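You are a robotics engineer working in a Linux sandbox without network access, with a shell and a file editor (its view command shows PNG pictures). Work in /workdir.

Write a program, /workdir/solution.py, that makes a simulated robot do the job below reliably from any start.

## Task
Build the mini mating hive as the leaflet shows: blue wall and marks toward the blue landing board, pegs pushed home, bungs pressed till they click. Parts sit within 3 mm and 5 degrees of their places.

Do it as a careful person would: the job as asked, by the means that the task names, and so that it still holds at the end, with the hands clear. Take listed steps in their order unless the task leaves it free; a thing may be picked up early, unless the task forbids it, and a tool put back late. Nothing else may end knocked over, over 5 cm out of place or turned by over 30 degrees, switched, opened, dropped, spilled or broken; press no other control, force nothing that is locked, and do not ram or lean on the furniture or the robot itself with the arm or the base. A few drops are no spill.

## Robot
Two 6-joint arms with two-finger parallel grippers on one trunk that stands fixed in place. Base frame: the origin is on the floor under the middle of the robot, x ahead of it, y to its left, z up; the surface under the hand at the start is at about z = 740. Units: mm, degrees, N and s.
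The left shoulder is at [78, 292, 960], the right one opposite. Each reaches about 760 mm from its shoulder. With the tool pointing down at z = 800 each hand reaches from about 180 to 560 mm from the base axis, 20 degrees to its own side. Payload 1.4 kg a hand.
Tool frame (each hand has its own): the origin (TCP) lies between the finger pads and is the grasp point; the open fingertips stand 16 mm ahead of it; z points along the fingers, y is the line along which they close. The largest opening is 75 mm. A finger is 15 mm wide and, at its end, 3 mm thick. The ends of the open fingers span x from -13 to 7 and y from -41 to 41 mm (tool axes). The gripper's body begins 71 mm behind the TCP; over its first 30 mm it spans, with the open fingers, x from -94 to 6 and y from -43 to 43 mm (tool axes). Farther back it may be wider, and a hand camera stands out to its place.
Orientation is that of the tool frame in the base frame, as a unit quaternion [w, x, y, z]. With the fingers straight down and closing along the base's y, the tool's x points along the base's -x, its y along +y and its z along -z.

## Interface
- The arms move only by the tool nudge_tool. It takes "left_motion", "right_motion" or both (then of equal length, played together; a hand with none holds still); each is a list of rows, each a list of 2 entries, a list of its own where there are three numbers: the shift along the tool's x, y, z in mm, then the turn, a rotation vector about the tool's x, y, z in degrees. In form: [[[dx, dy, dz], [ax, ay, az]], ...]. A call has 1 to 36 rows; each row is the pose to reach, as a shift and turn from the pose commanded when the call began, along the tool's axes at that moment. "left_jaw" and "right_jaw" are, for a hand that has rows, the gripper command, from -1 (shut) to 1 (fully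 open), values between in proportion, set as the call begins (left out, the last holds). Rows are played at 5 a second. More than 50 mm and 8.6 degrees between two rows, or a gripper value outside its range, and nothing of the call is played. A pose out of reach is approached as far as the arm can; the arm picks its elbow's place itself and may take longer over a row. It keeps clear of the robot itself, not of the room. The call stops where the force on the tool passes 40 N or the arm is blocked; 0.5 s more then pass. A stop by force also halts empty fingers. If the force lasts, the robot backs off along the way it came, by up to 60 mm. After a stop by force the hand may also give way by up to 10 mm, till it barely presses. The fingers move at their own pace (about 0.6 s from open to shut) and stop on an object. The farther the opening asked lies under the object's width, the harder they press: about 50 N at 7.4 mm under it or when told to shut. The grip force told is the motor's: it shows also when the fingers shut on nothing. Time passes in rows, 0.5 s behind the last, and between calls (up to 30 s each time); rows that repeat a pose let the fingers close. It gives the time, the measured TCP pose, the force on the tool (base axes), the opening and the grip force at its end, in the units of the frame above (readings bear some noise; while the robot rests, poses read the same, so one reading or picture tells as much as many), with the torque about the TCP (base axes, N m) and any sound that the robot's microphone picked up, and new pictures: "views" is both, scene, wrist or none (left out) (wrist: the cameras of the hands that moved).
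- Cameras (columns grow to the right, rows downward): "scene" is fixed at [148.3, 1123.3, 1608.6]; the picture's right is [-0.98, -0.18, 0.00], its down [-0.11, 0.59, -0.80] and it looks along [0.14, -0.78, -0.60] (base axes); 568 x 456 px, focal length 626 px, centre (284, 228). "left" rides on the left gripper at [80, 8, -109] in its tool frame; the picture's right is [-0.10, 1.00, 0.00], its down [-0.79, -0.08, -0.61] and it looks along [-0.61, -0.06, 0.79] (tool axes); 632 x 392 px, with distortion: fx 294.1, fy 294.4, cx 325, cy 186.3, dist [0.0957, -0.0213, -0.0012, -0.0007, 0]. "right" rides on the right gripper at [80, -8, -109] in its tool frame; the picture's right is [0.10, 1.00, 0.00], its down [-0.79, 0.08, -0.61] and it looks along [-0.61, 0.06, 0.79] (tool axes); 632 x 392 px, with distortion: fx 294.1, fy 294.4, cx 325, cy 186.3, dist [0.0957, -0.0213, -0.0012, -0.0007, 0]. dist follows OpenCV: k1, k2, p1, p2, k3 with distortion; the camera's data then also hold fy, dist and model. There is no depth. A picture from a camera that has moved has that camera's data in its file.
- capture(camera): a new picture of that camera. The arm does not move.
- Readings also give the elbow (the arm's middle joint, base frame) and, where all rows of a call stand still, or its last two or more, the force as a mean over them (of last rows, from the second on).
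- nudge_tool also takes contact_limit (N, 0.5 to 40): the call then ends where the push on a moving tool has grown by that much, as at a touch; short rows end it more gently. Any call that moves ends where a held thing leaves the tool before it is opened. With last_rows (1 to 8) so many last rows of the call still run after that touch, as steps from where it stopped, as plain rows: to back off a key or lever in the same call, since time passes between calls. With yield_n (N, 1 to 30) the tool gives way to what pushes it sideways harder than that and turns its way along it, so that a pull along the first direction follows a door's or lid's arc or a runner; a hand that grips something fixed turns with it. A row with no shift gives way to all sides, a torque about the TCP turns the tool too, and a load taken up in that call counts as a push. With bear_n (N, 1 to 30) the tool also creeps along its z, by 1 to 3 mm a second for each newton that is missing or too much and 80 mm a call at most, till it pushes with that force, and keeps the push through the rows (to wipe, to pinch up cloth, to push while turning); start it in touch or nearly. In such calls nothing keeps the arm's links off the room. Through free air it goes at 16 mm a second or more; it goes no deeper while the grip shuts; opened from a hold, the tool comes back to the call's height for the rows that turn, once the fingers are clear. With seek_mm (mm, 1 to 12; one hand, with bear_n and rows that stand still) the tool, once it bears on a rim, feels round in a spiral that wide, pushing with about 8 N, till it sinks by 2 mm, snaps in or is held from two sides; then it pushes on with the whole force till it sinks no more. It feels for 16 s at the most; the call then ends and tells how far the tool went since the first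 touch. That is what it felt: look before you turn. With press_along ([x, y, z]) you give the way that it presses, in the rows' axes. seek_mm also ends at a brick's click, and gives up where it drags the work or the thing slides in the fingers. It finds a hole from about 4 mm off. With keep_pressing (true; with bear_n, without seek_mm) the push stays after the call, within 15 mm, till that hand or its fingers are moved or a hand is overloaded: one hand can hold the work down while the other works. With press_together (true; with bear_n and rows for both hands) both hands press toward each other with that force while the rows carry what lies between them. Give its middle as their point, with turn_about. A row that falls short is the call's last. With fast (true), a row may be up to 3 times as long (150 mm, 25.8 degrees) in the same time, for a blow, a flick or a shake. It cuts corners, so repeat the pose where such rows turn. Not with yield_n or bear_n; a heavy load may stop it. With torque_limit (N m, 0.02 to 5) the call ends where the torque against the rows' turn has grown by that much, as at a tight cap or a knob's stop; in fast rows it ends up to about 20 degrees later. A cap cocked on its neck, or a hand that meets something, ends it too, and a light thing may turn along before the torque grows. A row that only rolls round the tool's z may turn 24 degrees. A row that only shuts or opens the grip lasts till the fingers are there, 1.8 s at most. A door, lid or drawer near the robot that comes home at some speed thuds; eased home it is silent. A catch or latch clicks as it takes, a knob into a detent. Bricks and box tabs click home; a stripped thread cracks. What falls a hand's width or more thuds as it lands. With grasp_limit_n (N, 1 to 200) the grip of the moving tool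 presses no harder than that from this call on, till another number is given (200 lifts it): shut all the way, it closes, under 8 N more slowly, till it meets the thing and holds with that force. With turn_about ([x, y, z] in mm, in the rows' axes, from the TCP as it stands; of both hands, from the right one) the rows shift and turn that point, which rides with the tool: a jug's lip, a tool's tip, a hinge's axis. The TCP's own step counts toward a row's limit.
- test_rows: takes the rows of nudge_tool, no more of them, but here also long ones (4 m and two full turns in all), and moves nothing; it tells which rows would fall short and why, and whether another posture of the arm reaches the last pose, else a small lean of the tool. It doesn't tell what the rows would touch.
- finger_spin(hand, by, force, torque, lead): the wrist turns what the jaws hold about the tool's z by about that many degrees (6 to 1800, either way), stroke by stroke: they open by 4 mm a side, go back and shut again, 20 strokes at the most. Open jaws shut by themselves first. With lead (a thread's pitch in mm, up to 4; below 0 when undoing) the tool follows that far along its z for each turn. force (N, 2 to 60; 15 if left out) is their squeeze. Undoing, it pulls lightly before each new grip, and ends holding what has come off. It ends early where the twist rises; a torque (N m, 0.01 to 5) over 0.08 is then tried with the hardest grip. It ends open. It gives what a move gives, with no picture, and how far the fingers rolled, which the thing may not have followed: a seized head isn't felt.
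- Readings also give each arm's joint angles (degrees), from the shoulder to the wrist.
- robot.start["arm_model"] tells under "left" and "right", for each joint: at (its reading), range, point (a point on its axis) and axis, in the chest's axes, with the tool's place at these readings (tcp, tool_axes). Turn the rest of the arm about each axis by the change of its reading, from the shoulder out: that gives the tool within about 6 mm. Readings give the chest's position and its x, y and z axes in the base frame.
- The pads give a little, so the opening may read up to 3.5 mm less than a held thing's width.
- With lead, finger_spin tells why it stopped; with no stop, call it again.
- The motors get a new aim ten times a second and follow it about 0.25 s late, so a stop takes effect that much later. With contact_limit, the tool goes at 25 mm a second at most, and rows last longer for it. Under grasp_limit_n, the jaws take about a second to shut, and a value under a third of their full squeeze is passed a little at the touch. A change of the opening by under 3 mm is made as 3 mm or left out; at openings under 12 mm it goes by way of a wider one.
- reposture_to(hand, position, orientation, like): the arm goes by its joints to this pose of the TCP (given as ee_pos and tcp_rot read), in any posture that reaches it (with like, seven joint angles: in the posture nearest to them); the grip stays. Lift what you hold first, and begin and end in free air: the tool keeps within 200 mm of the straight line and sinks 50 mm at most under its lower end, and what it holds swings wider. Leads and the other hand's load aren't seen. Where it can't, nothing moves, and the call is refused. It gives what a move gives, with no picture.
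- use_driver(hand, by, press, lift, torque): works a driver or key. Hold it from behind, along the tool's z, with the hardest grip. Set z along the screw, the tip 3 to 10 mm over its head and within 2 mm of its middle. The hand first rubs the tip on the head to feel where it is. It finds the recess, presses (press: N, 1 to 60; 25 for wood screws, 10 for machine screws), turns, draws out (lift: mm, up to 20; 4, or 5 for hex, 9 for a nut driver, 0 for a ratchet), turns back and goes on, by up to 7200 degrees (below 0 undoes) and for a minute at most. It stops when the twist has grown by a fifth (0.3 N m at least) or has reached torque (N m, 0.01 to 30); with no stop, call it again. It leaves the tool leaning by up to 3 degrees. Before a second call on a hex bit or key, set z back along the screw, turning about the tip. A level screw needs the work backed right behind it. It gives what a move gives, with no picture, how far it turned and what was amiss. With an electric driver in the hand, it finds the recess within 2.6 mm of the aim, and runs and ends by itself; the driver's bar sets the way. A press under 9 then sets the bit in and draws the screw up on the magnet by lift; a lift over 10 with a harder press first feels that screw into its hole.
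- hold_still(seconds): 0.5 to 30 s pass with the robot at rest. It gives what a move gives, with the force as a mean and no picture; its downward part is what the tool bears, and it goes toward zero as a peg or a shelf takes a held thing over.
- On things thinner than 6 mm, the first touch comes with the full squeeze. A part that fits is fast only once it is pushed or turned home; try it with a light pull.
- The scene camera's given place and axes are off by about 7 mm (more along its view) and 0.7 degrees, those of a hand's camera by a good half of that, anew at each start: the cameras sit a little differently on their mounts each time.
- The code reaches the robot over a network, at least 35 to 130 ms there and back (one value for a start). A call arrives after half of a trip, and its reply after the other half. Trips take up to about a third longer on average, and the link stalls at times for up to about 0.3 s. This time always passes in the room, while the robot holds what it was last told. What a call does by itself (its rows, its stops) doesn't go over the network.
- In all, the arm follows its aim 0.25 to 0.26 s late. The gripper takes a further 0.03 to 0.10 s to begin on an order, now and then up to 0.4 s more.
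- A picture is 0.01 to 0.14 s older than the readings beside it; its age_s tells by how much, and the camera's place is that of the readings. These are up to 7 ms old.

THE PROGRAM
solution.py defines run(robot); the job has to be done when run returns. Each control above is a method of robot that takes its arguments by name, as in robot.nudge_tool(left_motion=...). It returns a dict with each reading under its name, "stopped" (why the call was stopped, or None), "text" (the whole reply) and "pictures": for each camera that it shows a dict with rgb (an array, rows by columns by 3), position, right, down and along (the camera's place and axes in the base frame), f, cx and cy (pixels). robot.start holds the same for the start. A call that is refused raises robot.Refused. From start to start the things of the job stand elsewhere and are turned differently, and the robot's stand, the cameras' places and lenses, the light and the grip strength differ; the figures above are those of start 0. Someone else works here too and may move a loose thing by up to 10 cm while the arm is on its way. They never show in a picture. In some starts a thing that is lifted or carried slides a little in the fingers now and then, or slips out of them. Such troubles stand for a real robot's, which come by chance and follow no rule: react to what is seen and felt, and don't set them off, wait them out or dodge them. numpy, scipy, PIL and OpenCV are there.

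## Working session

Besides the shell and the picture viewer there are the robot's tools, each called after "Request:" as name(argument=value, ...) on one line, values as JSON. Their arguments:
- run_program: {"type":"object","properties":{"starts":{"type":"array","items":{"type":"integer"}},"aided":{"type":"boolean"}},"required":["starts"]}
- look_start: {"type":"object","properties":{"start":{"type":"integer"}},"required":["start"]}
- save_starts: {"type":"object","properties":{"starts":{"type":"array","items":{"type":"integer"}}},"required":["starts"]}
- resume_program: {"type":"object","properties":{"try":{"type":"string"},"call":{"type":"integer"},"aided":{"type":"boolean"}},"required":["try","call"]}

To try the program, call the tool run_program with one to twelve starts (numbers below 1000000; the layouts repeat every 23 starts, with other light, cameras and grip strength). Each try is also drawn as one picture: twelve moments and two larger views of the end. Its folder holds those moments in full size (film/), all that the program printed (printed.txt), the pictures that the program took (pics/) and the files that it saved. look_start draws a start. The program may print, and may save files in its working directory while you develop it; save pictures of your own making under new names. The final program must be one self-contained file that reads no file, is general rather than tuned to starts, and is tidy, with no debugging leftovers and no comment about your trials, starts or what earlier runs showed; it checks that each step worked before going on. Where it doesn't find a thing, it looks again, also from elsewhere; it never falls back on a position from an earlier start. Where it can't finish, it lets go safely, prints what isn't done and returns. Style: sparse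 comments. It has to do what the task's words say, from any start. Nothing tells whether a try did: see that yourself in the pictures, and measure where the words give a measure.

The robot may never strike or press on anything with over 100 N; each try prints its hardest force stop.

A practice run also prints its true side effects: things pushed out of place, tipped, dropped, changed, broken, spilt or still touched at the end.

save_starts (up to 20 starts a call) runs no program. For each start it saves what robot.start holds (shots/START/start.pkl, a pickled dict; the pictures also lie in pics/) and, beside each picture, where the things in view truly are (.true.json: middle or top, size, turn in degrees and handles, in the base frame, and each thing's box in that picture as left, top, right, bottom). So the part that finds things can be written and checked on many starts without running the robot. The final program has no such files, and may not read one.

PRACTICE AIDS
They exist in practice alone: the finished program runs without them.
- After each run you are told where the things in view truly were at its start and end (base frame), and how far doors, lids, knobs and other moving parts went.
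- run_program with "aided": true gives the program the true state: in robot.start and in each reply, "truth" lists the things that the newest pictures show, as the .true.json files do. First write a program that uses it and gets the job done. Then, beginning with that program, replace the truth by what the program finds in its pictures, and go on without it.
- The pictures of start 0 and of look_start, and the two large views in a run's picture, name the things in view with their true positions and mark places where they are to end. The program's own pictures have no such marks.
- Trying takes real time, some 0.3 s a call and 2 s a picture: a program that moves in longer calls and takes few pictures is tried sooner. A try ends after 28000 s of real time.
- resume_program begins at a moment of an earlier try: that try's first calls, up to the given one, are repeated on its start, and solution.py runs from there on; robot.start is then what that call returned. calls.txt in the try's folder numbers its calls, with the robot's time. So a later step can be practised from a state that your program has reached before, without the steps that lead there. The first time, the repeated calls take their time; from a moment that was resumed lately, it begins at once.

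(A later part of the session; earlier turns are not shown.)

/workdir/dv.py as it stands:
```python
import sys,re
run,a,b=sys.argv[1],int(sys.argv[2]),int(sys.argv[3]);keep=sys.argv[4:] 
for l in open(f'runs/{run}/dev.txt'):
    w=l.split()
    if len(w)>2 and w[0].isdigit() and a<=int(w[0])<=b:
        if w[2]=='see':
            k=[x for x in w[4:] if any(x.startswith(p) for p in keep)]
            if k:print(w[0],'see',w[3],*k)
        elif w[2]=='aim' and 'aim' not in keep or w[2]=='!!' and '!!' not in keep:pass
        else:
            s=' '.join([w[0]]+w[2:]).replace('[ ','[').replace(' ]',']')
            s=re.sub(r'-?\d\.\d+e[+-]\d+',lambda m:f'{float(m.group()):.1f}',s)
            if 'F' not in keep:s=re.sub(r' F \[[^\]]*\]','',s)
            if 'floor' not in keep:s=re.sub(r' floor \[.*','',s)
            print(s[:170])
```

```bash
cd /workdir && cat src/a_geom.py | sed -n 60,172p
```

```text
def inv(T):
    out = np.zeros_like(T)
    out[..., :3, :3] = np.swapaxes(T[..., :3, :3], -1, -2)
    out[..., :3, 3] = -(out[..., :3, :3] @ T[..., :3, 3:])[..., 0]
    out[..., 3, 3] = 1
    return out


def apply(T, points):
    return np.asarray(points) @ T[:3, :3].T + T[:3, 3]


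def twist(x):
    return pose(x[:3], rot(x[3:]))


def untwist(T):
    return np.r_[T[:3, 3], rotvec(T[:3, :3])]


def adjoint(T):
    A = np.zeros((6, 6))
    A[:3, :3] = A[3:, 3:] = T[:3, :3]
    A[:3, 3:] = skew(T[:3, 3]) @ T[:3, :3] * RAD
    return A


def gap(A, B):
    d = untwist(inv(A) @ B)
    return norm(d[:3]), norm(d[3:])


def blend(A, B, share):
    return A @ twist(untwist(inv(A) @ B) * share)


def heading(v):
    return np.arctan2(v[1], v[0]) / RAD


def quaternion_matrix(q):
    return Rotation.from_quat([q[1], q[2], q[3], q[0]]).as_matrix()


# ---------------------------------------------------------------- kinematics (side: left 1, right -1)

DOWN = np.diag([-1., 1., -1.])
Q_MIN = np.array([-148., -88, 29.4, -88, 2, -118])
Q_MAX = np.array([173., 118, 175, 88, 178, 118])
UPPER_ARM, FOREARM, FOREARM_ANGLE = 264., np.hypot(245, 60), heading([245, 60])
JOINT_AXES = [2, 1, 1, 1, 0, 2]
TOOL = pose([-44, 0, -166.3], DOWN)


def joint_signs(side):
    return np.array([-side, 1, 1, 1, side, side])


def links(side, q):
    """Frames of the six links and the tool, for one posture or an array of them."""
    angles = (np.asarray(q, float) - [0, 0, 90, 90, 90, 0]) * joint_signs(side) * RAD
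    shifts = [(60, 300 * side, 960), (20, 0, 0), (0, 0, UPPER_ARM), (245, 0, 60), (0, 0, -74), (0, 0, 0)]
    frames, T = [], np.eye(4)
    for j, (axis, shift) in enumerate(zip(JOINT_AXES, shifts)):
        step = np.empty(angles.shape[:-1] + (4, 4))
        step[...] = pose(shift)
        a, b = (axis + 1) % 3, (axis + 2) % 3
        step[..., a, a] = step[..., b, b] = np.cos(angles[..., j])
        step[..., b, a] = np.sin(angles[..., j])
        step[..., a, b] = -step[..., b, a]
        T = T @ step
        frames.append(T)
    return frames + [T @ TOOL]


def forward(side, q):
    return links(side, q)[-1]


def inverse(side, T):
    """Joint angles for one tool pose or an array of them; NaN where the arm is too short."""
    R = T[..., :3, :3]
    wrist = T[..., :3, 3] - 166.3 * R[..., 2] - 44 * R[..., 0] - [60, 300 * side, 960]
    turn = np.arctan2(wrist[..., 1], wrist[..., 0])
    c, s = np.cos(turn)[..., None], np.sin(turn)[..., None]
    M = R @ DOWN
    ahead, across = c * M[..., 0, :] + s * M[..., 1, :], c * M[..., 1, :] - s * M[..., 0, :]
    roll = -np.arcsin(np.clip(across[..., 2], -1, 1))
    pitch = np.arctan2(ahead[..., 2], M[..., 2, 2])
    spin = np.arctan2(across[..., 0], across[..., 1])
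    x = np.hypot(wrist[..., 0], wrist[..., 1]) - 20 + 74 * np.sin(pitch)
    z = wrist[..., 2] + 74 * np.cos(pitch)
    with np.errstate(invalid="ignore"):
        bend = np.arccos((x * x + z * z - UPPER_ARM ** 2 - FOREARM ** 2) / (2 * UPPER_ARM * FOREARM))
    shoulder = (np.arctan2(x, z) - np.arctan2(FOREARM * np.sin(bend), UPPER_ARM + FOREARM * np.cos(bend))) / RAD
    elbow = bend / RAD + FOREARM_ANGLE
    return np.stack([-side * turn / RAD, shoulder, elbow, pitch / RAD + 180 - shoulder - elbow,
                     90 + side * roll / RAD, side * spin / RAD], -1)


def joint_twists(side, q):
    """World twist for one degree of each joint, as columns."""
    frames = np.array(links(side, q)[:6])
    axes = frames[range(6), :3, JOINT_AXES] * joint_signs(side)[:, None]
    return np.vstack([np.cross(frames[:, :3, 3], axes).T * RAD, axes.T])


def camera_mount(side):
    right, along = unit([-.0972 * side, .9953, 0]), np.array([-.6096, -.0595 * side, .7905])
    along = unit(along - right * (right @ along))
    return pose([80.1, 8.1 * side, -108.7], np.c_[right, np.cross(along, right), along])
```

```bash
cd /workdir; cat jl.py; python3 jl.py 025_start7 746 749; python3 jl.py 025_start11 808 811;  python3 jl.py 025_start11 770 771; python3 jl.py 025_start7 833 834
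```

```text
exec(open('dev2.py').read())
def calls(run):
    """(n, side, command rows in joint space, q before, q after, reply)"""
    L=log2(run);q={};C={};out=[]
    for o in L:
        if 'left_ee_pos' not in o or 'left_joint angles' not in o:continue
        for name,side in(('left',1),('right',-1)):
            qq=np.delete(o[name+'_joint angles'],2);r=o['kw'].get(name+'_motion')
            if o['call']=='start':C[name]=forward(side,qq);C[name]=pose(o[name+'_ee_pos'],quaternion_matrix(o[name+'_tcp_rot']))
            if o['call']=='reposture_to' and o['kw']['hand']==name:C[name]=pose(o['kw']['position'],quaternion_matrix(o['kw']['orientation']))
            if r and o['call']=='nudge_tool':
                Ts=np.array([C[name]]+[C[name]@twist(np.r_[a,b]) for a,b in r]);C[name]=Ts[-1];out.append((o['n'],side,inverse(side,Ts),q[name],qq,o))
            q[name]=qq
    return out
if __name__=='__main__':
    for n,side,c,q0,q1,o in calls(sys.argv[1]):
        if int(sys.argv[2])<=n<=int(sys.argv[3]):print(n,side,len(c)-1,'q',q1.round(0),'cmd-q',(c[-1]-q1).round(1),'moved',(q1-q0).round(1),'last',(c[-2]-c[-1]).round(1)[:2])
746 -1 6 q [ 44.  40.  79.  14. 104.  12.] cmd-q [-0.1  2.6  1.6 -2.  -1.   0.9] moved [ 0.2  0.   0.2 -0.4  0.1  0. ] last [0. 0.]
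747 -1 7 q [ 43.  40.  79.  15. 104.  12.] cmd-q [-0.   3.2  0.8  3.1 -0.5  0.1] moved [-0.1  0.   0.   0.3  0.1 -0.1] last [0. 0.]
748 -1 7 q [ 43.  41.  79.  15. 104.  12.] cmd-q [-0.   4.4  1.8  6.7 -0.9  0.1] moved [ 0.   0.4  0.1  0.  -0.1 -0.1] last [0. 0.]
749 -1 7 q [ 44.  41.  79.  15. 104.  12.] cmd-q [-0.1  6.3  3.2 10.2 -1.6 -0. ] moved [ 0.1  0.1 -0.2 -0.1  0.1  0.1] last [0. 0.]
808 1 7 q [30. 35. 73. 58. 89.  0.] cmd-q [-0.   7.1  4.1  1.7  0.5 -0. ] moved [ 0.   0.4 -0.5  0.5  0.  -0.1] last [0. 0.]
809 1 7 q [30. 36. 73. 59. 89.  0.] cmd-q [-0.1  8.1  4.6  1.8  0.5 -0.1] moved [ 0.1  0.6 -0.2  0.6  0.1  0. ] last [0. 0.]
810 1 7 q [30. 37. 73. 59. 89.  0.] cmd-q [-0.1  9.3  5.   2.   0.6 -0.1] moved [0.  0.6 0.  0.1 0.  0. ] last [0. 0.]
811 1 7 q [30. 36. 72. 59. 89.  0.] cmd-q [ 0.  12.   6.3  1.9  0.9 -0.2] moved [-0.1 -1.  -0.6  0.1 -0.2  0.1] last [0. 0.]
770 1 7 q [ 12.  31.  98.  44.  56. 105.] cmd-q [0.1 3.1 1.3 1.7 5.4 0. ] moved [-0.1  0.4  0.1  0.   0.6  0. ] last [0. 0.]
771 1 7 q [ 12.  31.  98.  44.  56. 105.] cmd-q [-0.   4.4  2.1  2.5  8.9  0. ] moved [0.1 0.2 0.  0.  0.1 0. ] last [0. 0.]
833 1 7 q [ 39.  50.  60.  28. 107.  17.] cmd-q [-0.1  4.6  1.9  5.8 -1.1  0.1] moved [ 0.   0.4  0.   0.1 -0.1  0. ] last [0. 0.]
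834 1 7 q [ 39.  50.  60.  28. 107.  17.] cmd-q [-0.1  6.4  3.   8.5 -1.7  0.1] moved [ 0.   0.3 -0.1  0.4 -0.1  0. ] last [0. 0.]
```

```bash
cd /workdir && python3 dv.py 025_start15 130 200 long | cut -c1-200 | head -70
```

```text
132 deviation [0.3 0.2] [-0.3 0.1 -0. -0. 0. 0.2] 0.0
132 DONE long wall
132 CHECKPOINT 2 cpu 89 rss 285
132 pick long wall left seat 11.2 lean -26,0 w 5.0 [-0. 0. 109. 0. 180. 0.]
137 surprise 87 [0.5 -2.1 0.] [0 1 1 1 0 0]
137 at grasp [0.7 -8.3 4. 1.5 0. 0.1] 35.36673111942973
139 at grasp [0.6 -5. 4. 1.1 0. -0.3] 35.36673111942973
140 at grasp [0.5 -2.7 2.3 0.7 -0. 0.] 35.36673111942973
143 at grasp [0.7 3.4 -3.1 -0.3 0. -0.1] 35.36673111942973
144 at grasp [-0.3 1. -1.9 -0.2 -0. 0.] 35.36673111942973
145 at grasp [-0.3 1.4 -1.6 -0.2 -0. 0.] 35.36673111942973
146 width 12.5 5.0 9.4
147 TROUBLE Trouble('the left arm stopped in row 8 (left hand): the held thing left the tool; the commanded pose is now the measured one')
148 DROPPED long wall
148 find long wall
157 search long wall 0.16 True [657. 467. 779.] [21. -16. -76.]
196 search wall rack 0.79 False [508. 430. 740.] [0. 0. -78.]
196 moved by [6.4 0.6]
196 search long wall 0.17 False [657. 468. 778.] [24. -11. -78.]
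196 TROUBLE Trouble('the long wall was not found')
196 find long wall
```

```bash
cd /workdir && cat src/i_site.py
```

```text
# ---------------------------------------------------------------- the table: moving over it and looking at it

def facing(yaw=0, pitch=0, roll=0):
    """A tool orientation: straight down, then raised by pitch toward the heading yaw and rolled about its own axis."""
    return rz(yaw) @ ry(-pitch) @ DOWN @ rz(roll)


# x, y, heading and pitch of the left hand; the right hand takes the mirror images
OVERVIEW = np.array([(380, 120, 0, 0), (460, 120, 90, 0), (260, -60, 30, 0), (370, -30, -25, 18), (260, 240, 30, 0), (260, 360, -30, 0),
                     (420, 480, -60, 0), (460, 480, -90, 0), (460, 360, -60, 0), (500, 240, -120, 0)])
LOOKOUTS = np.array([pose(R=facing(yaw, pitch, roll)) @ backed(distance) for yaw in range(-150, 151, 25) for distance in (85, 130, 185, 250)
                     for pitch, roll in [(0, 0), *itertools.product((25, 50, 70), (-45, 0, 45))]])
PARKED = np.array([-57., 10, 82, 72, 90, 0])


class Site:
    def __init__(self, robot):
        self.robot, self.world = robot, World()
        self.hands = [Hand(self.world, name, robot) for name in ("left", "right")]
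        self.room, self.leaflet, self.floor, self.wall_rack, self.frame_rack, self.small_rack = (Body(self.world, *entry, loose=False) for entry in (
            ("room", room_shape(rect(-800, 2400, -2400, 2400))), ("leaflet", leaflet_shape()), ("floor", floor_shape()),
            ("wall rack", rack_shape(85, 12.5, WALL_PITCH, 5, (38, 52, 4, 10, 43))), ("frame rack", rack_shape(60, 19, FRAME_PITCH, 4, (40, 52, 9, 15, 34))),
            ("small rack", small_rack_shape())))
        self.parts = [Body(self.world, name, shape) for name, shape, count in (
            ("blue wall", end_wall_shape(BLUE), 1), ("green wall", end_wall_shape(GREEN), 1), ("partition", partition_shape(), 1),
            ("long wall", long_wall_shape(), 2), ("frame", frame_shape(), 4), ("lid", lid_shape(), 1), ("cover", cover_shape(), 1),
            ("cup", cup_shape(), 1), ("ladder", ladder_shape(), 1), ("screen", screen_shape(), 1), ("yellow slide", slide_shape(YELLOW), 1),
            ("white slide", slide_shape(WHITE), 1), ("bung", bung_shape(), 2), ("peg", peg_shape(), 2)) for _ in range(count)]
        self.small_parts = self.named("yellow slide", "white slide", "bung", "peg")
        self.bases = [self.floor, self.wall_rack, self.frame_rack, self.small_rack]
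        self.fitted, self.certainty, self.outline, self.samples = self.bases + self.parts, {self.floor: 1}, None, {}
        self.room.reset(np.eye(4), np.zeros(6))

    def named(self, *names):
        return [part for part in self.parts if part.name in names]

    def other(self, hand):
        return self.hands[hand is self.hands[0]]

    def obstacles(self, *without):
        return joined([placed(b.T, b.shape.blocks) for b in self.world.bodies if b.known and b not in without and b.parent not in self.hands])

    def travel(self, hand, T, opening=None, corridor=()):
        """Takes a hand to a pose. An empty other hand makes way if it blocks the path, or the corridor to be used next."""
        other, goal = self.other(hand), hand.angles_for(T)
        if not np.isfinite(goal).all():
            raise NoWay("a pose is out of reach")
        widest = max(hand.opening, opening or 0)
        crowded = clearance(hand.boxes(np.array([goal, *corridor]), widest), other.boxes(other.q)).min() < 20
        for make_way in (crowded, True):
            if make_way and not other.load:
                self.park(other)
            if self.move(hand, goal, opening):
                return
        raise NoWay(f"no free way for the {hand.name} arm")

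    def move(self, hand, goal, opening=None):
        other, widest = self.other(hand), max(hand.opening, opening or 0)
        obstacles = joined([self.obstacles(), other.boxes(other.q)])
        path = find_path(hand.side, hand.q, goal, lambda q: arm_room(hand, q, widest, obstacles, load=hand.load))
        if path is not None:
            hand.follow(path, opening)
        return path is not None and norm((hand.q - goal) * MM_PER_DEGREE) < 60

    def park(self, hand):
        if abs(hand.q - PARKED).max() > 4 and not self.move(hand, PARKED):
            raise NoWay(f"the {hand.name} arm cannot make way")

    def photograph(self, *hands):
        reply = self.robot.nudge_tool(views="wrist", **{hand.name + "_motion": [[[0, 0, 0], [0, 0, 0]]] for hand in hands})
        hands[0].take_in(reply)
        return [View(reply["pictures"][hand.name], hand, [h.posture for h in self.hands]) for hand in hands]

    def study(self, views):
        """Refines all that is known. Gives for each body the share of edges found on it and on what it holds, NaN if it did not show."""
        found, shown = collections.Counter(), collections.Counter()
        for view in views:
            self.world.recall(view)
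            for body, (share, count) in self.world.observe(view.arm, view, self.fitted).items():
                for whole in (body, body.parent):
                    found[whole] += share * count
                    shown[whole] += count
        self.world.recall()
        say("   see", "".join(v.arm.name[0] for v in views), " ".join(f"{short(b)}:{found[b] / shown[b] * 100:.0f}/{shown[b]}" for b in self.fitted if shown[b] >= 8))  #dev
        return {body: found[body] / shown[body] if shown[body] >= (12 if body.loose else 50) else np.nan for body in self.fitted}

    def look(self, hands, *suspects, doubt=DOUBTFUL):
        """A suspect that fits the new pictures badly may have moved, and is tried again with more freedom."""
        views = self.photograph(*hands)
        shares = self.study(views)
        for body in suspects:
            if shares[body] < max(doubt, body.least):
                before, last = self.world.snapshot(), body.T
                body.shake(5)
                again = self.study(views)
                if again[body] > max(shares[body] + .08, body.least + min(gap(last, body.T)[0], 12) / 40 * (body.least <= LIKELY)):
                    say("   shifted", body.name, untwist(inv(before[0][1][self.world.bodies.index(body)]) @ body.local).round(1))  #dev
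                    shares = again
                else:
                    self.world.restore(before)
        return shares

    def lookout(self, hands, scenery, seen_from, avoid=(), nearest=0, backdrop=0):
        """The hand and its pose that show most of the first of these (shape, pose), and of so many more, from a new side, keeping off some boxes."""
        centre, best = apply(scenery[0][1], scenery[0][0].centre), (0, None, None)
        obstacles, Ts = joined([self.obstacles(), *avoid]), pose(centre) @ LOOKOUTS[norm(LOOKOUTS[:, :3, 3], axis=1) > nearest]
        for hand in hands:
            q, eyes, view = hand.angles_for(Ts), Ts @ hand.mount(), self.samples[hand]
            toward = eyes[:, :3, 3] - centre
            distance = norm(toward, axis=1)
            novelty = cdist(toward / distance[:, None], [unit(point - centre) for point in seen_from] + [-UP]).min(1).clip(0, 1)
            merit = np.nan_to_num(novelty / (2 + strain(q)) / (900 + norm((q - hand.q) * MM_PER_DEGREE, axis=1)))
            usable = np.flatnonzero(merit)
            usable = usable[clearance(hand.boxes(q[usable]), obstacles) > 25]
            for k in usable[np.argsort(-(merit / distance * rng.uniform(.6, 1, len(merit)))[usable])[:12]]:
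                eye = inv(eyes[k])
                items = [(shape, eye @ T) for n, (shape, T) in enumerate(scenery + [(hand.shape, Ts[k])]) if n <= backdrop or view.may_show(shape, eye @ T)]
                shown, *behind = [len(edges) + 1 for edges in view.edges(items, range(backdrop + 1), eye[:3, 2], 6.)]
                best = max(best, (merit[k] / (1 / shown + 1 / (sum(behind) or np.inf)), hand, Ts[k]), key=lambda entry: entry[0])
        return best[1:]

    def scenery(self, *without):
        return [(b.shape, b.T) for b in self.world.bodies if b.known and b not in without]

    def look_round(self, body, *distances):
        """Pictures from several sides of where something was last known to be, from at least these distances."""
        views, holders = [], [hand for hand in self.hands if hand.load]
        places = [hand.camera()[:3, 3] for hand in holders]
        for nearest in distances:
            hand, T = self.lookout([h for h in self.hands if not h.load], [(body.shape, body.T)] + self.scenery(body) + [(h.shape, h.T) for h in holders],
                                   places, [h.boxes(h.q) for h in holders], nearest)
            if hand:
                places.append((T @ hand.mount())[:3, 3])
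                with contextlib.suppress(NoWay):
                    self.travel(hand, T)
                    views += self.photograph(hand)
        return views

    def look_over(self, scatter=0):
        """Pictures of the whole table; with scatter, from new places."""
        views = []
        for hand in [h for h in self.hands if not h.load]:
            for x, y, yaw, pitch in OVERVIEW + scatter * rng.uniform(-1, 1, OVERVIEW.shape) * [1, 1, 1, 0]:
                T = pose([x, y * hand.side, 965], facing(yaw * hand.side, pitch))
                q = hand.angles_for(T[None])
                if (q < Q_MAX).all() and clearance(hand.boxes(q), self.obstacles())[0] > 15:
                    with contextlib.suppress(NoWay):
                        self.park(self.other(hand))
                        self.travel(hand, T)
                        views += self.photograph(hand)
        return views

    def calibrate(self, view):
        """Ties a hand's camera to the floor of the hive, if the view shows it."""
        world, floor, before = self.world, self.floor, self.world.snapshot()
        found = Finder(world, [view], [floor]).search([(floor.shape, np.eye(4))], np.array([150, -300, 755.]), (800, 500, 755),
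                                                      ON_TABLE @ pose(R=rz(-90)), 8., turn=60)
        for _, T in distinct(found, floor.shape, 3):
            if not floor.known:
                floor.reset(T, LYING * [99, 99, 0, 0, 0, 30])
            world.constrain(adjoint(inv(floor.T)) @ (floor.jacobian() - view.arm.jacobian(True)), untwist(inv(floor.T) @ T), [7, 7, 40, 9, 9, 3])
            if world.observe(view.arm, view, [floor]).get(floor, [0])[0] > .7:
                return True
            world.restore(before)
        return False

    def search(self, body, views, rests=(), around=None, **hints):
        """Looks for a body in these views, all over the table or around a point."""
        built = any(part.parent is self.floor for part in self.parts)
        low = np.r_[np.maximum(self.outline.min(0) - 30, (100, -650)), TABLE_Z + 1]
        high = np.r_[np.minimum(self.outline.max(0), (860, 720)), TABLE_Z + (175 if built or body.shape.radius > 70 else 105)]
        if around is not None:
            low[:2], high[:2] = around[:2] - 115 - body.shape.radius, around[:2] + 115 + body.shape.radius
            high[2] = max(high[2], around[2] + body.shape.radius)
        self.certainty[body] = locate(self.world, body, views, low, high, rests, **hints)
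        body.least = max(LIKELY, self.certainty[body] - .23 if body.loose else 0)
        self.world.recall()
        say("  search", body.name, round(self.certainty[body], 2), around is not None, body.T[:3, 3].round(), rotvec(body.T[:3, :3]).round())  #dev
        return self.certainty[body] > LIKELY

    def survey(self):
        for hand in self.hands:
            self.samples[hand] = View(self.robot.start["pictures"][hand.name])
            self.world.find_fingers(hand, self.samples[hand])
        views = []
        for scatter in (0, 25, 40):
            views += self.look_over(scatter)
            if all(any(self.calibrate(view) for view in self.floor_views(views) if view.arm is hand) for hand in self.hands) and self.find_racks(views):
                return self.take_stock(views)
        raise Trouble("the floor of the hive and the racks were not all found")

    def floor_views(self, views):
        return best_views(self.world, self.floor.T[:3, 3] if self.floor.known else [440, 80, TABLE_Z], views)

    def find_racks(self, views):
        self.study(self.floor_views(views)[:8])
        self.outline = Finder(self.world, views).table_outline()
        self.room.shape = room_shape(self.outline)
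        return all(self.search(rack, views, [ON_TABLE], contents=[(part, pose([0, pitch * k, 10])) for k, part in enumerate(self.named(*names))])
                   for rack, pitch, names in ((self.wall_rack, WALL_PITCH, ("blue wall", "green wall", "partition", "long wall")), (self.frame_rack, FRAME_PITCH, ("frame",))))

    def take_stock(self, views):
        world = self.world
        for part in self.named("lid", "cover"):
            self.search(part, views, [ON_TABLE])
        self.study(views)
        found = Finder(world, views).search([(self.leaflet.shape, np.eye(4))], np.array([self.floor.T[0, 3] + 60, -650, 725]), np.array([1000, 720, 830]),
                                            ON_TABLE @ pose(R=rz(-90) @ rx(-33)), 8., turn=25)
        world.restore(winner(trials(world, [(self.leaflet, np.eye(4))], distinct(found, self.leaflet.shape, 4), views, LYING * 3)).state)
        for body in self.named("cup", "ladder", "screen") + [self.small_rack]:
            self.search(body, views, [ON_TABLE])
        for slide, y in zip(self.named("yellow slide", "white slide"), (-20, 26)):
            self.search(slide, views, [rest for rest, _ in slide.shape.rests[:4]], likely=[self.small_rack.T @ pose([0, y, 10], rz(a)) for a in HALF_TURN])
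        for part in self.named("bung", "peg"):
            self.search(part, views)
        for part in self.parts:
            if self.certainty.setdefault(part, 1) < .55:
                self.search(part, views, [ON_TABLE] if part.shape.radius > 55 else [], likely=[part.T])
        self.study(views)

    def find(self, body):
        """Looks for something again: close to where it was, then all over the table."""
        say(" find", body.name)  #dev
        body.shake(3)
        views = self.look_round(body, 180, 180, 0, 0)
        for everywhere in (False, True):
            if everywhere:
                views += self.look_over(25)
            shares = self.study(views)
            for base in self.bases:
                if base is not body and shares[base] < base.least - .1:
                    self.relocate(base, views, everywhere)
            if self.relocate(body, views, everywhere):
                return
        raise Trouble(f"the {body.name} was not found")

    def relocate(self, body, views, everywhere):
        """Finds a body with all that it holds. One that has not moved after all shows faintly, and is trusted on fewer edges."""
        last, parent, before = body.T, body.parent, self.world.snapshot()
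        rests = [pose(last[2, 3] * UP, last[:3, :3])] + [rest for rest, _ in body.shape.rests[:3]] if body.loose else [ON_TABLE]
        if not self.search(body, views, rests, None if everywhere else apply(last, body.shape.centre), likely=[last],
                           contents=[(part, part.local) for part in self.parts if part.parent is body]):
            self.world.restore(before)
            return False
        say("  moved by", np.round(difference(body.shape, last, body.T), 1))  #dev
        if max(difference(body.shape, last, body.T)) < 3:
            body.attach(parent)
            body.least = FAINT
        return True
```

```bash
cd /workdir && cat src/f_find.py
```

```text
# ---------------------------------------------------------------- finding things by their colours

# an area of (log(red / green), log(blue / green)) and a range of log(green), in hundredths and relative to the table
TONES = {TABLE: (rect(-9, 9, -9, 9), -50, 25), PLY: (rect(-40, -10, -5, 28), 55, 200), PINE: (rect(-36, -5, -10, 17), 10, 200), PRINT: (rect(-40, -10, 0, 35), 30, 200),
         WHITE: ([(-40, 17), (-22, 4), (-6, 4), (-15, 35), (-40, 35)], -20, 200), STEEL: (rect(-37, -19, 17, 37), -35, 52),
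         GLASS: (rect(-37, -19, 15, 33), 0, 50), BLACK: (rect(-37, -7, 6, 37), -200, -35), RACK: (rect(-10, 10, -30, -2), 20, 80),
         BLUE: (rect(-130, -50, 30, 130), -200, 200), GREEN: (rect(-130, -50, -130, -10), -200, 200),
         ORANGE: (rect(20, 48, -130, -45), -200, 200), WAX: (rect(-12, 12, -110, -40), -200, 50),
         YELLOW: ([(-38, -8), (-20, -10), (-8, -35), (18, -55), (20, -130), (-30, -130)], -90, 200),
         RED: ([(22, 21), (22, 45), (130, 45), (130, -30), (80, -20), (55, 10)], -200, 200),
         BRICK: ([(20, 6), (45, 4), (70, -20), (70, -55), (40, -50), (20, -15)], -200, 200)}
rng = np.random.default_rng(0)
DIRECTIONS = np.array([unit([np.cos(2.4 * k + 1), np.sin(2.4 * k + 1), np.tan(np.arcsin(k / 100 - .995))]) for k in range(200)])


@functools.lru_cache(24)
def tones(view):
    """The three channels, in hundredths and with 128 for the table."""
    r, g, b = cv2.split(np.log(cv2.GaussianBlur(view.rgb, (0, 0), .7).astype(np.float32) + 6))
    tone = np.stack([r - g - .34, b - g + .34, g - 4.48])
    coarse = tone[:, ::6, ::6].reshape(3, -1)
    table = coarse[:, (abs(coarse) < [[.12], [.12], [.45]]).all(0)]
    middle = np.median(table, 1)[:, None, None] if table.shape[1] > 500 else 0
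    return np.clip((tone - middle) * 100 + 128.5, 0, 255).astype(np.uint8)


@functools.lru_cache(None)
def tone_tables(colour):
    area, low, high = TONES[colour]
    hues = cv2.fillPoly(np.zeros((256, 256), np.float32), [np.array(area) + 128], 1)
    return cv2.GaussianBlur(hues, (0, 0), 2.5), np.clip(np.minimum(np.arange(256) - 128 - low, high + 128 - np.arange(256)) / 15 + .5, 0, 1).astype(np.float32)


def colour_share(view, colour):
    (red, blue, light), (hues, lights) = tones(view), tone_tables(colour)
    return hues[blue, red] * cv2.LUT(light, lights)


@functools.lru_cache(None)
def confusable(a, b):
    return a == PRINT or a == GREY and b in (WHITE, STEEL, GLASS, BLACK, PRINT) or a in TONES and all((x * y).max() > .6 for x, y in zip(tone_tables(a), tone_tables(b)))


def probes(items, reach, up, top, most=80):
    """For each colour, pairs of points just inside and just outside the borders of its faces."""
    pairs = {}
    for shape, T in items:
        for loops, normal, colour, lift in shape.faces:
            shows = colour in TONES and up @ T[:3, :3] @ normal > (.5 if colour == RACK else -.5)
            for k, loop in enumerate(loops if shows else []):
                a = shape.vertices[loop]
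                along = np.roll(a, -1, 0) - a
                area, length = np.cross(a, along).sum(0) @ normal / 2, norm(along, axis=1)
                if k and abs(area) < 300:
                    continue
                i = rng.choice(len(a), rng.poisson(length.sum() / 3), p=length / length.sum())
                border = a[i] + rng.random((len(i), 1)) * along[i]
                out = np.cross(along[i], normal) / length[i, None] * np.sign(area) * (-1 if k else 1)
                inner, outer = border - out * min(.7 * reach, abs(area) / length.sum()), border + out * reach
                clear = (abs(outer[:, None] - shape.blocks[:, :3]) > shape.blocks[:, 3:] + .5).any(2).all(1) | (lift > 0)
                pairs.setdefault(colour, []).extend(apply(T, np.stack([inner, outer], 1)[clear & (apply(T, inner) @ up < top)]))
    return {colour: (np.array(p)[rng.permutation(len(p))[:most]], len(p) ** .5) for colour, p in pairs.items() if p}


@functools.lru_cache(None)
def surface_points(shape, count=150):
    """Points spread over the faces of a shape, their normals, and from which directions nothing of it hides them."""
    corners, normals = [], []
    for loops, normal, _, _ in shape.faces:
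        loop = shape.vertices[loops[0]]
        corners += [(loop.mean(0), loop[i - 1], loop[i]) for i in range(len(loop))]
        normals += [normal] * len(loop)
    corners = np.array(corners)
    area = np.cumsum(norm(np.cross(corners[:, 1] - corners[:, 0], corners[:, 2] - corners[:, 0]), axis=1))
    k = np.searchsorted(area, (np.arange(count) + .5) / count * area[-1])
    points, normals = (rng.dirichlet([1, 1, 1], count)[..., None] * corners[k]).sum(1), np.array(normals)[k]
    relative = shape.blocks[:, :3] - points[:, None]
    own = (abs(relative + .3 * normals[:, None]) < shape.blocks[:, 3:]).all(2)
    middle, half = relative / DIRECTIONS[:, None, None], shape.blocks[:, 3:] / abs(DIRECTIONS[:, None, None])
    hit = (middle + half).min(3) > np.maximum((middle - half).max(3), .3)
    return points, normals, ~(hit & ~own).any(2)


def evolve(Ts, judge, centre, radius, free, finest):
    """Improves the best of these poses by trial, keeping unlike ones alive; gives (score, pose), best first."""
    scores = judge(Ts)
    for keep, spread in zip((240, 160, 120, 100, 80, 70, 60, 50, 50, 50), np.geomspace(.25 * radius + 4 * finest, finest, 10)):
        order = np.argsort(-scores)[:4 * keep]
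        marks = np.c_[Ts[order, :3, :3].reshape(-1, 9), (Ts[order, :3, :3] @ centre + Ts[order, :3, 3]) / radius]
        rivals = np.tril(cdist(marks, marks) < .8, -1).sum(1)
        Ts = np.repeat(Ts[order[np.argsort(-scores[order] * .85 ** rivals)[:keep]]], 12, 0)
        change = rng.normal(size=(len(Ts), 6)) * free * spread * (np.arange(len(Ts)) % 12 > 0)[:, None] * rng.random((len(Ts), 1))
        R = Rotation.from_rotvec(change[:, 3:] / radius).as_matrix() @ Ts[:, :3, :3]
        Ts[:, :3, 3] += change[:, :3] + (Ts[:, :3, :3] - R) @ centre
        Ts[:, :3, :3] = R
        scores = judge(Ts).reshape(-1, 12)
        Ts, scores = Ts[np.arange(len(scores)) * 12 + scores.argmax(1)], scores.max(1)
    return [(scores[k], Ts[k]) for k in np.argsort(-scores)]


def moved_points(Ts, points):
    return ((Ts[:, :3].reshape(-1, 4).astype(np.float32)) @ np.c_[points, np.ones(len(points))].T.astype(np.float32)).reshape(len(Ts), 3, -1)


class Finder:
    """Looks for things in a set of views, leaving out what known things hide or explain."""

    def __init__(self, world, views, ignore=()):
        self.sights = []
        for view in views:
            world.recall(view)
            eye = inv(view.arm.camera())
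            items = [(t.shape, eye @ t.T) for t in world.in_view(view.arm, view) if t not in ignore]
            depth, face = view.render(items)
            free = 1 / np.maximum(cv2.dilate(np.where(view.valid & ~view.behind_hand, depth, 1), np.ones((3, 3))), 1e-4)
            self.sights.append((view, eye, free, face.astype(np.int16), [f[2] for shape, _ in items for f in shape.faces]))

    def evidence(self, sight, colour):
        """For each pixel: how well it shows the colour, and up to what distance that tells something."""
        view, _, free, face, colours = sight
        known = {c: confusable(c, colour) for c in set(colours)}
        unclear = cv2.dilate(np.array([known[c] for c in colours] + [0], np.uint8)[face], np.ones((5, 5)))
        return cv2.merge([colour_share(view, colour), np.where(unclear, -1, free).astype(np.float32)])

    def volume(self, colour, low, size, step):
        """How consistently each cell of a box shows the colour."""
        nx, ny, nz = size.tolist()
        total, weight = np.full((nz, ny, nx), .03, np.float32), np.full((nz, ny, nx), .4, np.float32)
        for sight in self.sights:
            view, eye, image = sight[0], sight[1], self.evidence(sight, colour)
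            K = np.array([[view.f, 0, view.c[0]], [0, view.f, view.c[1]], [0, 0, 1]])
            across = (np.arange(nx) * eye[2, 0] + np.arange(ny)[:, None] * eye[2, 1]).astype(np.float32) * step
            for k in range(nz):
                corner = apply(eye, low + k * step * UP)
                share, free = cv2.split(cv2.warpPerspective(image, K @ np.c_[eye[:3, :2] * step, corner], (nx, ny),
                                                            flags=cv2.WARP_INVERSE_MAP | cv2.INTER_NEAREST))
                distance = across + np.float32(corner[2] + step / 2)
                w = ((distance < free) & (distance > 50)) * (1e5 / (distance * distance + 3e4))
                total[k] += w * share
                weight[k] += w
        return np.pad(total / weight, 1)

    def search(self, items, low, high, rest=None, step=4., avoid=(), turn=180):
        """Likely poses in a box. With rest they are that pose, turned and shifted over the table."""
        up, free = (0 * UP, np.ones(6)) if rest is None else (rest[2, :3], np.array([1, 1, 0, 0, 0, 1]))
        pairs, volumes, starts = probes(items, step, up, high[2] - TABLE_Z + 1), {}, []
        for colour, (points, _) in pairs.items():
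            top = high[2] if rest is None else min(apply(rest, points)[..., 2].max() + step, high[2])
            volume = volumes[colour] = self.volume(colour, low, np.ceil((np.r_[high[:2], max(top, low[2])] - low) / step).astype(int) + 1, step)
            for place, radius in avoid:
                x, y = ((place - low) / step + 1).astype(int)[:2].tolist()
                volume *= cv2.circle(np.ones(volume.shape[1:], np.float32), (x, y), int(radius / step), .1, -1)
            for point in points[:12, 0]:
                layer = 0 if rest is None else int(np.clip((apply(rest, point)[2] - low[2]) / step + 1.5, 1, len(volume) - 2))
                part, n = volume if rest is None else volume[layer:layer + 1], 700 // len(pairs)
                cells = np.flatnonzero(part >= .3 * part.max())
                chance = part.ravel()[cells].astype(float) ** 3
                places = low + step * (np.transpose(np.unravel_index(rng.choice(cells, n, p=chance / chance.sum()), part.shape))[:, ::-1] - 1)
                Ts = np.tile(np.eye(4) if rest is None else rest, (n, 1, 1))
                turns = Rotation.random(n, rng) if rest is None else Rotation.from_rotvec(rng.uniform(-turn, turn, (n, 1)) * RAD * UP)
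                Ts[:, :3, :3] = turns.as_matrix() @ Ts[:, :3, :3]
                Ts[:, :3, 3] += (places - Ts[:, :3, :3] @ point - Ts[:, :3, 3]) * free[:3]
                starts.append(Ts)

        def judge(Ts):
            total, to_cells = 0, pose(1.5 - low / step, np.eye(3) / step) @ Ts
            for colour, (points, weight) in pairs.items():
                x, y, z = np.moveaxis(moved_points(to_cells, points.reshape(-1, 3)).astype(np.int32), 1, 0)
                values = volumes[colour].ravel()[np.ravel_multi_index((z, y, x), volumes[colour].shape, mode="clip")]
                total = total + weight * (values[:, ::2].mean(1) - (.6 if rest is not None else .8) * values[:, 1::2].mean(1))
            return total / sum(weight for _, weight in pairs.values())

        Ts, points = np.concatenate(starts), np.vstack([p[:, 0] for p, _ in pairs.values()])
        return evolve(Ts, judge, points.mean(0), norm(points.std(0)), free, step / 4)

    def orient(self, shape, place):
        """Likely poses of a part of one colour near a place, by how well outline and shading fit the views."""
        points, normals, bare = surface_points(shape)
        centre, colour, merits, used = points.mean(0), shape.faces[0][2], [], []
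        cloud = place + rng.normal(size=(60, 3)) * shape.radius / 3
        for view, eye, free, *_ in self.sights:
            around = apply(eye, cloud)
            limit = cv2.remap(free, *view.pixels(around)[None].astype(np.float32).transpose(2, 0, 1), cv2.INTER_NEAREST)[0]
            merits.append(np.mean((limit > around[:, 2] - shape.radius) & (around[:, 2] > 50)) ** 2 / norm(around.mean(0)))
        for k in np.argsort(merits)[::-1][:np.count_nonzero(merits)][:7]:
            view, eye = self.sights[k][:2]
            share, free = cv2.split(self.evidence(self.sights[k], colour))
            lit = np.clip((tones(view)[0].astype(np.float32) + tones(view)[2] - 281) / 30, -1, 1)
            used.append((view, eye, cv2.merge([2 * share - .9, .5 * share * lit, free])))

        def judge(Ts):
            total, upward = np.zeros(len(Ts)), np.clip((Ts[:, 2, :3] @ normals.T - .45) / .35, -1, 1).astype(np.float32)
            for view, eye, image in used:
                seen = eye @ Ts
                x, y, z = np.moveaxis(moved_points(seen, points), 1, 0)
                toward = inv(seen)[:, :3, 3] - centre
                toward /= norm(toward, axis=1)[:, None]
                facing = np.maximum(toward @ normals.T, 0).astype(np.float32) * bare[(toward @ DIRECTIONS.T).argmax(1)]
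                scale = np.float32(view.f) / np.maximum(z, 20)
                fits, lit, free = cv2.split(cv2.remap(image, x * scale + np.float32(view.c[0]), y * scale + np.float32(view.c[1]), cv2.INTER_LINEAR))
                total += (facing * (fits + lit * upward) * (z < free + 3)).mean(1)
            sunk = np.maximum(TABLE_Z - 1 - moved_points(Ts, points)[:, 2].min(1), 0)
            return total * 4 / max(len(used), 1) - .04 * sunk

        Ts = np.tile(np.eye(4), (2400, 1, 1))
        square = Rotation.from_rotvec(rng.uniform(-3.2, 3.2, (1200, 1)) * UP) * Rotation.create_group("O")[rng.integers(24, size=1200)]
        Ts[:, :3, :3] = np.r_[Rotation.random(1200, rng).as_matrix(), square.as_matrix()]
        Ts[:, :3, 3] = place - Ts[:, :3, :3] @ centre + rng.normal(size=(len(Ts), 3)) * shape.radius / 12
        return evolve(Ts, judge, centre, norm(points.std(0)), np.ones(6), .5)

    def table_outline(self):
        low, step = np.array([0, -900, TABLE_Z]), 8.
        shown = self.volume(TABLE, low, np.array([140, 225, 1]), step)[1, 1:-1, 1:-1] > .45
        cells = cv2.findNonZero(cv2.dilate(cv2.erode(shown.astype(np.uint8), np.ones((5, 5))), np.ones((7, 7))))
        return cv2.approxPolyDP(cv2.convexHull(cells), 1, True)[:, 0] * step + low[:2]


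ON_TABLE = pose([0, 0, TABLE_Z])


def best_views(world, centre, views):
    ranked = []
    for view in views:
        world.recall(view)
        x, y, z = apply(inv(view.arm.camera()), centre)
        ranked.append(max(z, 1) * (1 + (x / z) ** 4 + 8 * (y / z) ** 4 + 4 * (y > 0) * (1 - min(abs(x / z), .8))) + 1e6 * (z < 40))
    return [views[k] for k in np.argsort(ranked)]


def agreement(world, bodies, views):
    """Fits these bodies to the views; gives the share of their edges that was found."""
    scores = []
    for view in views:
        world.recall(view)
        scores += world.observe(view.arm, view, bodies, .3).values()
    return sum(share * n for share, n in scores) / (sum(n for _, n in scores) + 5)


def distinct(found, shape, most):
    kept = []
    for score, T in found:
        points = apply(T, shape.vertices[::max(len(shape.vertices) // 24, 1)])
        if score > .6 * found[0][0] and len(kept) < most and all(
                norm(points[:, None] - apply(other, shape.vertices), axis=2).min(1).max() > 4 + .05 * shape.radius for _, other in kept):
            kept.append((score, T))
    return kept


def flipped(shape, T):
    """The poses above the table in which the main block of a shape stays where it is at this one."""
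    middle = pose(shape.blocks[0, :3])
    Ts = [T @ middle @ pose(R=rot(180 * axis)) @ inv(middle) for axis in np.eye(3)]
    return [T for T in Ts if apply(T, shape.vertices)[:, 2].min() > TABLE_Z - 5]


Trial = collections.namedtuple("Trial", "merit share pose state")


def trials(world, group, found, views, spread, shuffled=False):
    """Tries poses of a group [(body, pose in the group)] against the edges in the best views."""
    results, before, first = [], world.snapshot(), group[0][0]
    for score, T in found:
        first.reset(T, spread)
        for body, place in group[1:]:
            body.reset(T @ place, [1, 1, .2, .5, .2, .5], first)
        best = best_views(world, apply(T, first.shape.centre), views)[:5]
        share = agreement(world, [body for body, _ in group], rng.permutation(best) if shuffled else best)
        results.append(Trial(share + min(score, 1) / 2, share, first.T, world.snapshot()))
        world.restore(before)
    return results


def winner(results):
    return max(results, key=lambda trial: trial.merit)


def locate(world, body, views, low, high, rests=(), contents=(), likely=()):
    """Finds a part: at the likely poses, else resting in one of these ways, else in any pose. Gives the share of its edges found."""
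    group, shape, tried = [(body, np.eye(4)), *contents], body.shape, collections.defaultdict(list)
    items, small = [(b.shape, T) for b, T in group], shape.radius < 60
    best = winner([Trial(0, 0, None, world.snapshot())] + trials(world, group, [(.5, T) for T in likely], views, LOOSE * 1.2 if body.loose else LYING * 3))
    finder = Finder(world, views, [b for b, _ in group])
    rounds = [None] * small + list(rests) * (1 if len(rests) > 1 else 3) + [None] * 3 * body.loose
    for k, rest in enumerate(rounds):
        if best.share > max(.8 - .05 * k, .6):
            break
        found = finder.search(items, low, high, rest, avoid=tried[id(rest)])
        place = apply(found[0][1], shape.weight_centre)
        if rest is None and small:
            found = finder.orient(shape, apply(found[0][1], surface_points(shape)[0].mean(0)))
        found = distinct(found, shape, 7 if small else 3)
        if len(shape.turns) == 1 and found:
            found += [(found[0][0], T) for T in flipped(shape, found[0][1])]
        outcome = trials(world, group, found, views, LOOSE * 1.5 if rest is None or len(rests) > 1 else LYING * 4)
        if max((trial.share for trial in outcome), default=0) < (.4 if rest is None else .25):
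            tried[id(rest)].append((place, shape.radius))
        best = winner([best] + outcome)
    for _ in range(3):
        if body.loose and .2 < best.share < (.9 if small else .6):
            variants = [(2 * (best.merit - best.share), T) for T in [best.pose] * 2 + flipped(shape, best.pose) * small]
            best = winner([best] + trials(world, group, variants, views, LOOSE * (2 if small else 3.5), True))
    world.restore(best.state)
    return best.share
```

```bash
cd /workdir && python3 dv.py 025_start17 80 112 white whi | cut -c1-200 | head -70; cat pv.py; ls runs/025_start17/pics | awk -F_ '$1>=84 && $1<=110' | tr '\n' ' '
```

```text
81 aside white slide
81 pick white slide right pass 34.6 lean 20,0 w 40.0 [0. 9. 85. 80. 80. -62.]
83 see r whi:100/143
85 see r whi:100/155
86 at grasp [-0.1 -2.3 -1.2 0.5 -0.2 -0.1] 57.89063464729573
87 at grasp [0.1 -3.8 -1.3 0.7 -0.1 -0.1] 57.89063464729573
88 at grasp [-0.2 0.2 0.8 0.1 -0.2 -0.1] 57.89063464729573
89 width 37.1 40.0 56.5
91 width 37.1
92 see r whi:52/181
92 see r whi:64/175
92 shifted white slide [-0.1 -1.4 0. -0.7 0.2 1.8]
92 in hand [82.1 0.2 31.1 -85. -77.8 63.7]
92 move white slide right pass 25.8
95 see lr whi:45/283
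95 see lr whi:53/237
95 TROUBLE Mislaid('the white slide is not where it was thought to be')
102 search white slide 0.7 True [218. -136. 925.] [95. 53. 110.]
102 slipped by [4.7 15.1]
107 search white slide 0.75 True [220. -135. 926.] [95. 51. 112.]
107 slipped by [3.6 1.9]
107 move white slide right pass 25.6
108 TROUBLE Trouble('the right arm stopped in row 1 (right hand): the held thing left the tool; the commanded pose is now the measured one')
109 DROPPED white slide
109 find white slide
# pv.py RUN call:cam[:x0,y0,x1,y1] ... -> v/a.png
exec(open('dev2.py').read())
run=sys.argv[1];L={o['n']:o for o in log2(run)};ims=[]
for a in sys.argv[2:]:
    w=a.split(':');n=int(w[0]);cam={'l':'left','r':'right','s':'scene'}[w[1]]
    while cam not in L[n]['pictures']:n-=1
    im=pic(run,L[n],cam);im=im['rgb'] if isinstance(im,dict) else im;im=im[:,:,::-1]
    if len(w)>2:x0,y0,x1,y1=map(int,w[2].split(','));im=im[y0:y1,x0:x1]
    s=min(760/im.shape[1],480/im.shape[0]);im=cv2.resize(im,None,fx=s,fy=s,interpolation=cv2.INTER_CUBIC);cv2.putText(im,f'{n}{w[1]}',(5,20),0,.7,(0,255,255),2)
    ims.append(np.pad(im,((0,480-im.shape[0]),(0,760-im.shape[1]),(0,0))))
if len(ims)>1 and len(ims)%2:ims.append(ims[0]*0)
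cv2.imwrite('v/a.png',ims[0] if len(ims)==1 else np.vstack([np.hstack(ims[r:r+2]) for r in range(0,len(ims),2)]))
084_left.json 084_left.png 087_left.json 087_left.png 089_left.json 089_left.png 093_left.json 093_left.png 096_left.json 096_left.png 102_left.json 102_left.png 105_right.json 105_right.png 107_right.json 107_right.png 
```

```bash
cd /workdir && rm -f v/a.png; python3 pv.py 025_start17 85:r 92:r 95:r 95:l 102:l 107:l
```

```text
(no output)
```

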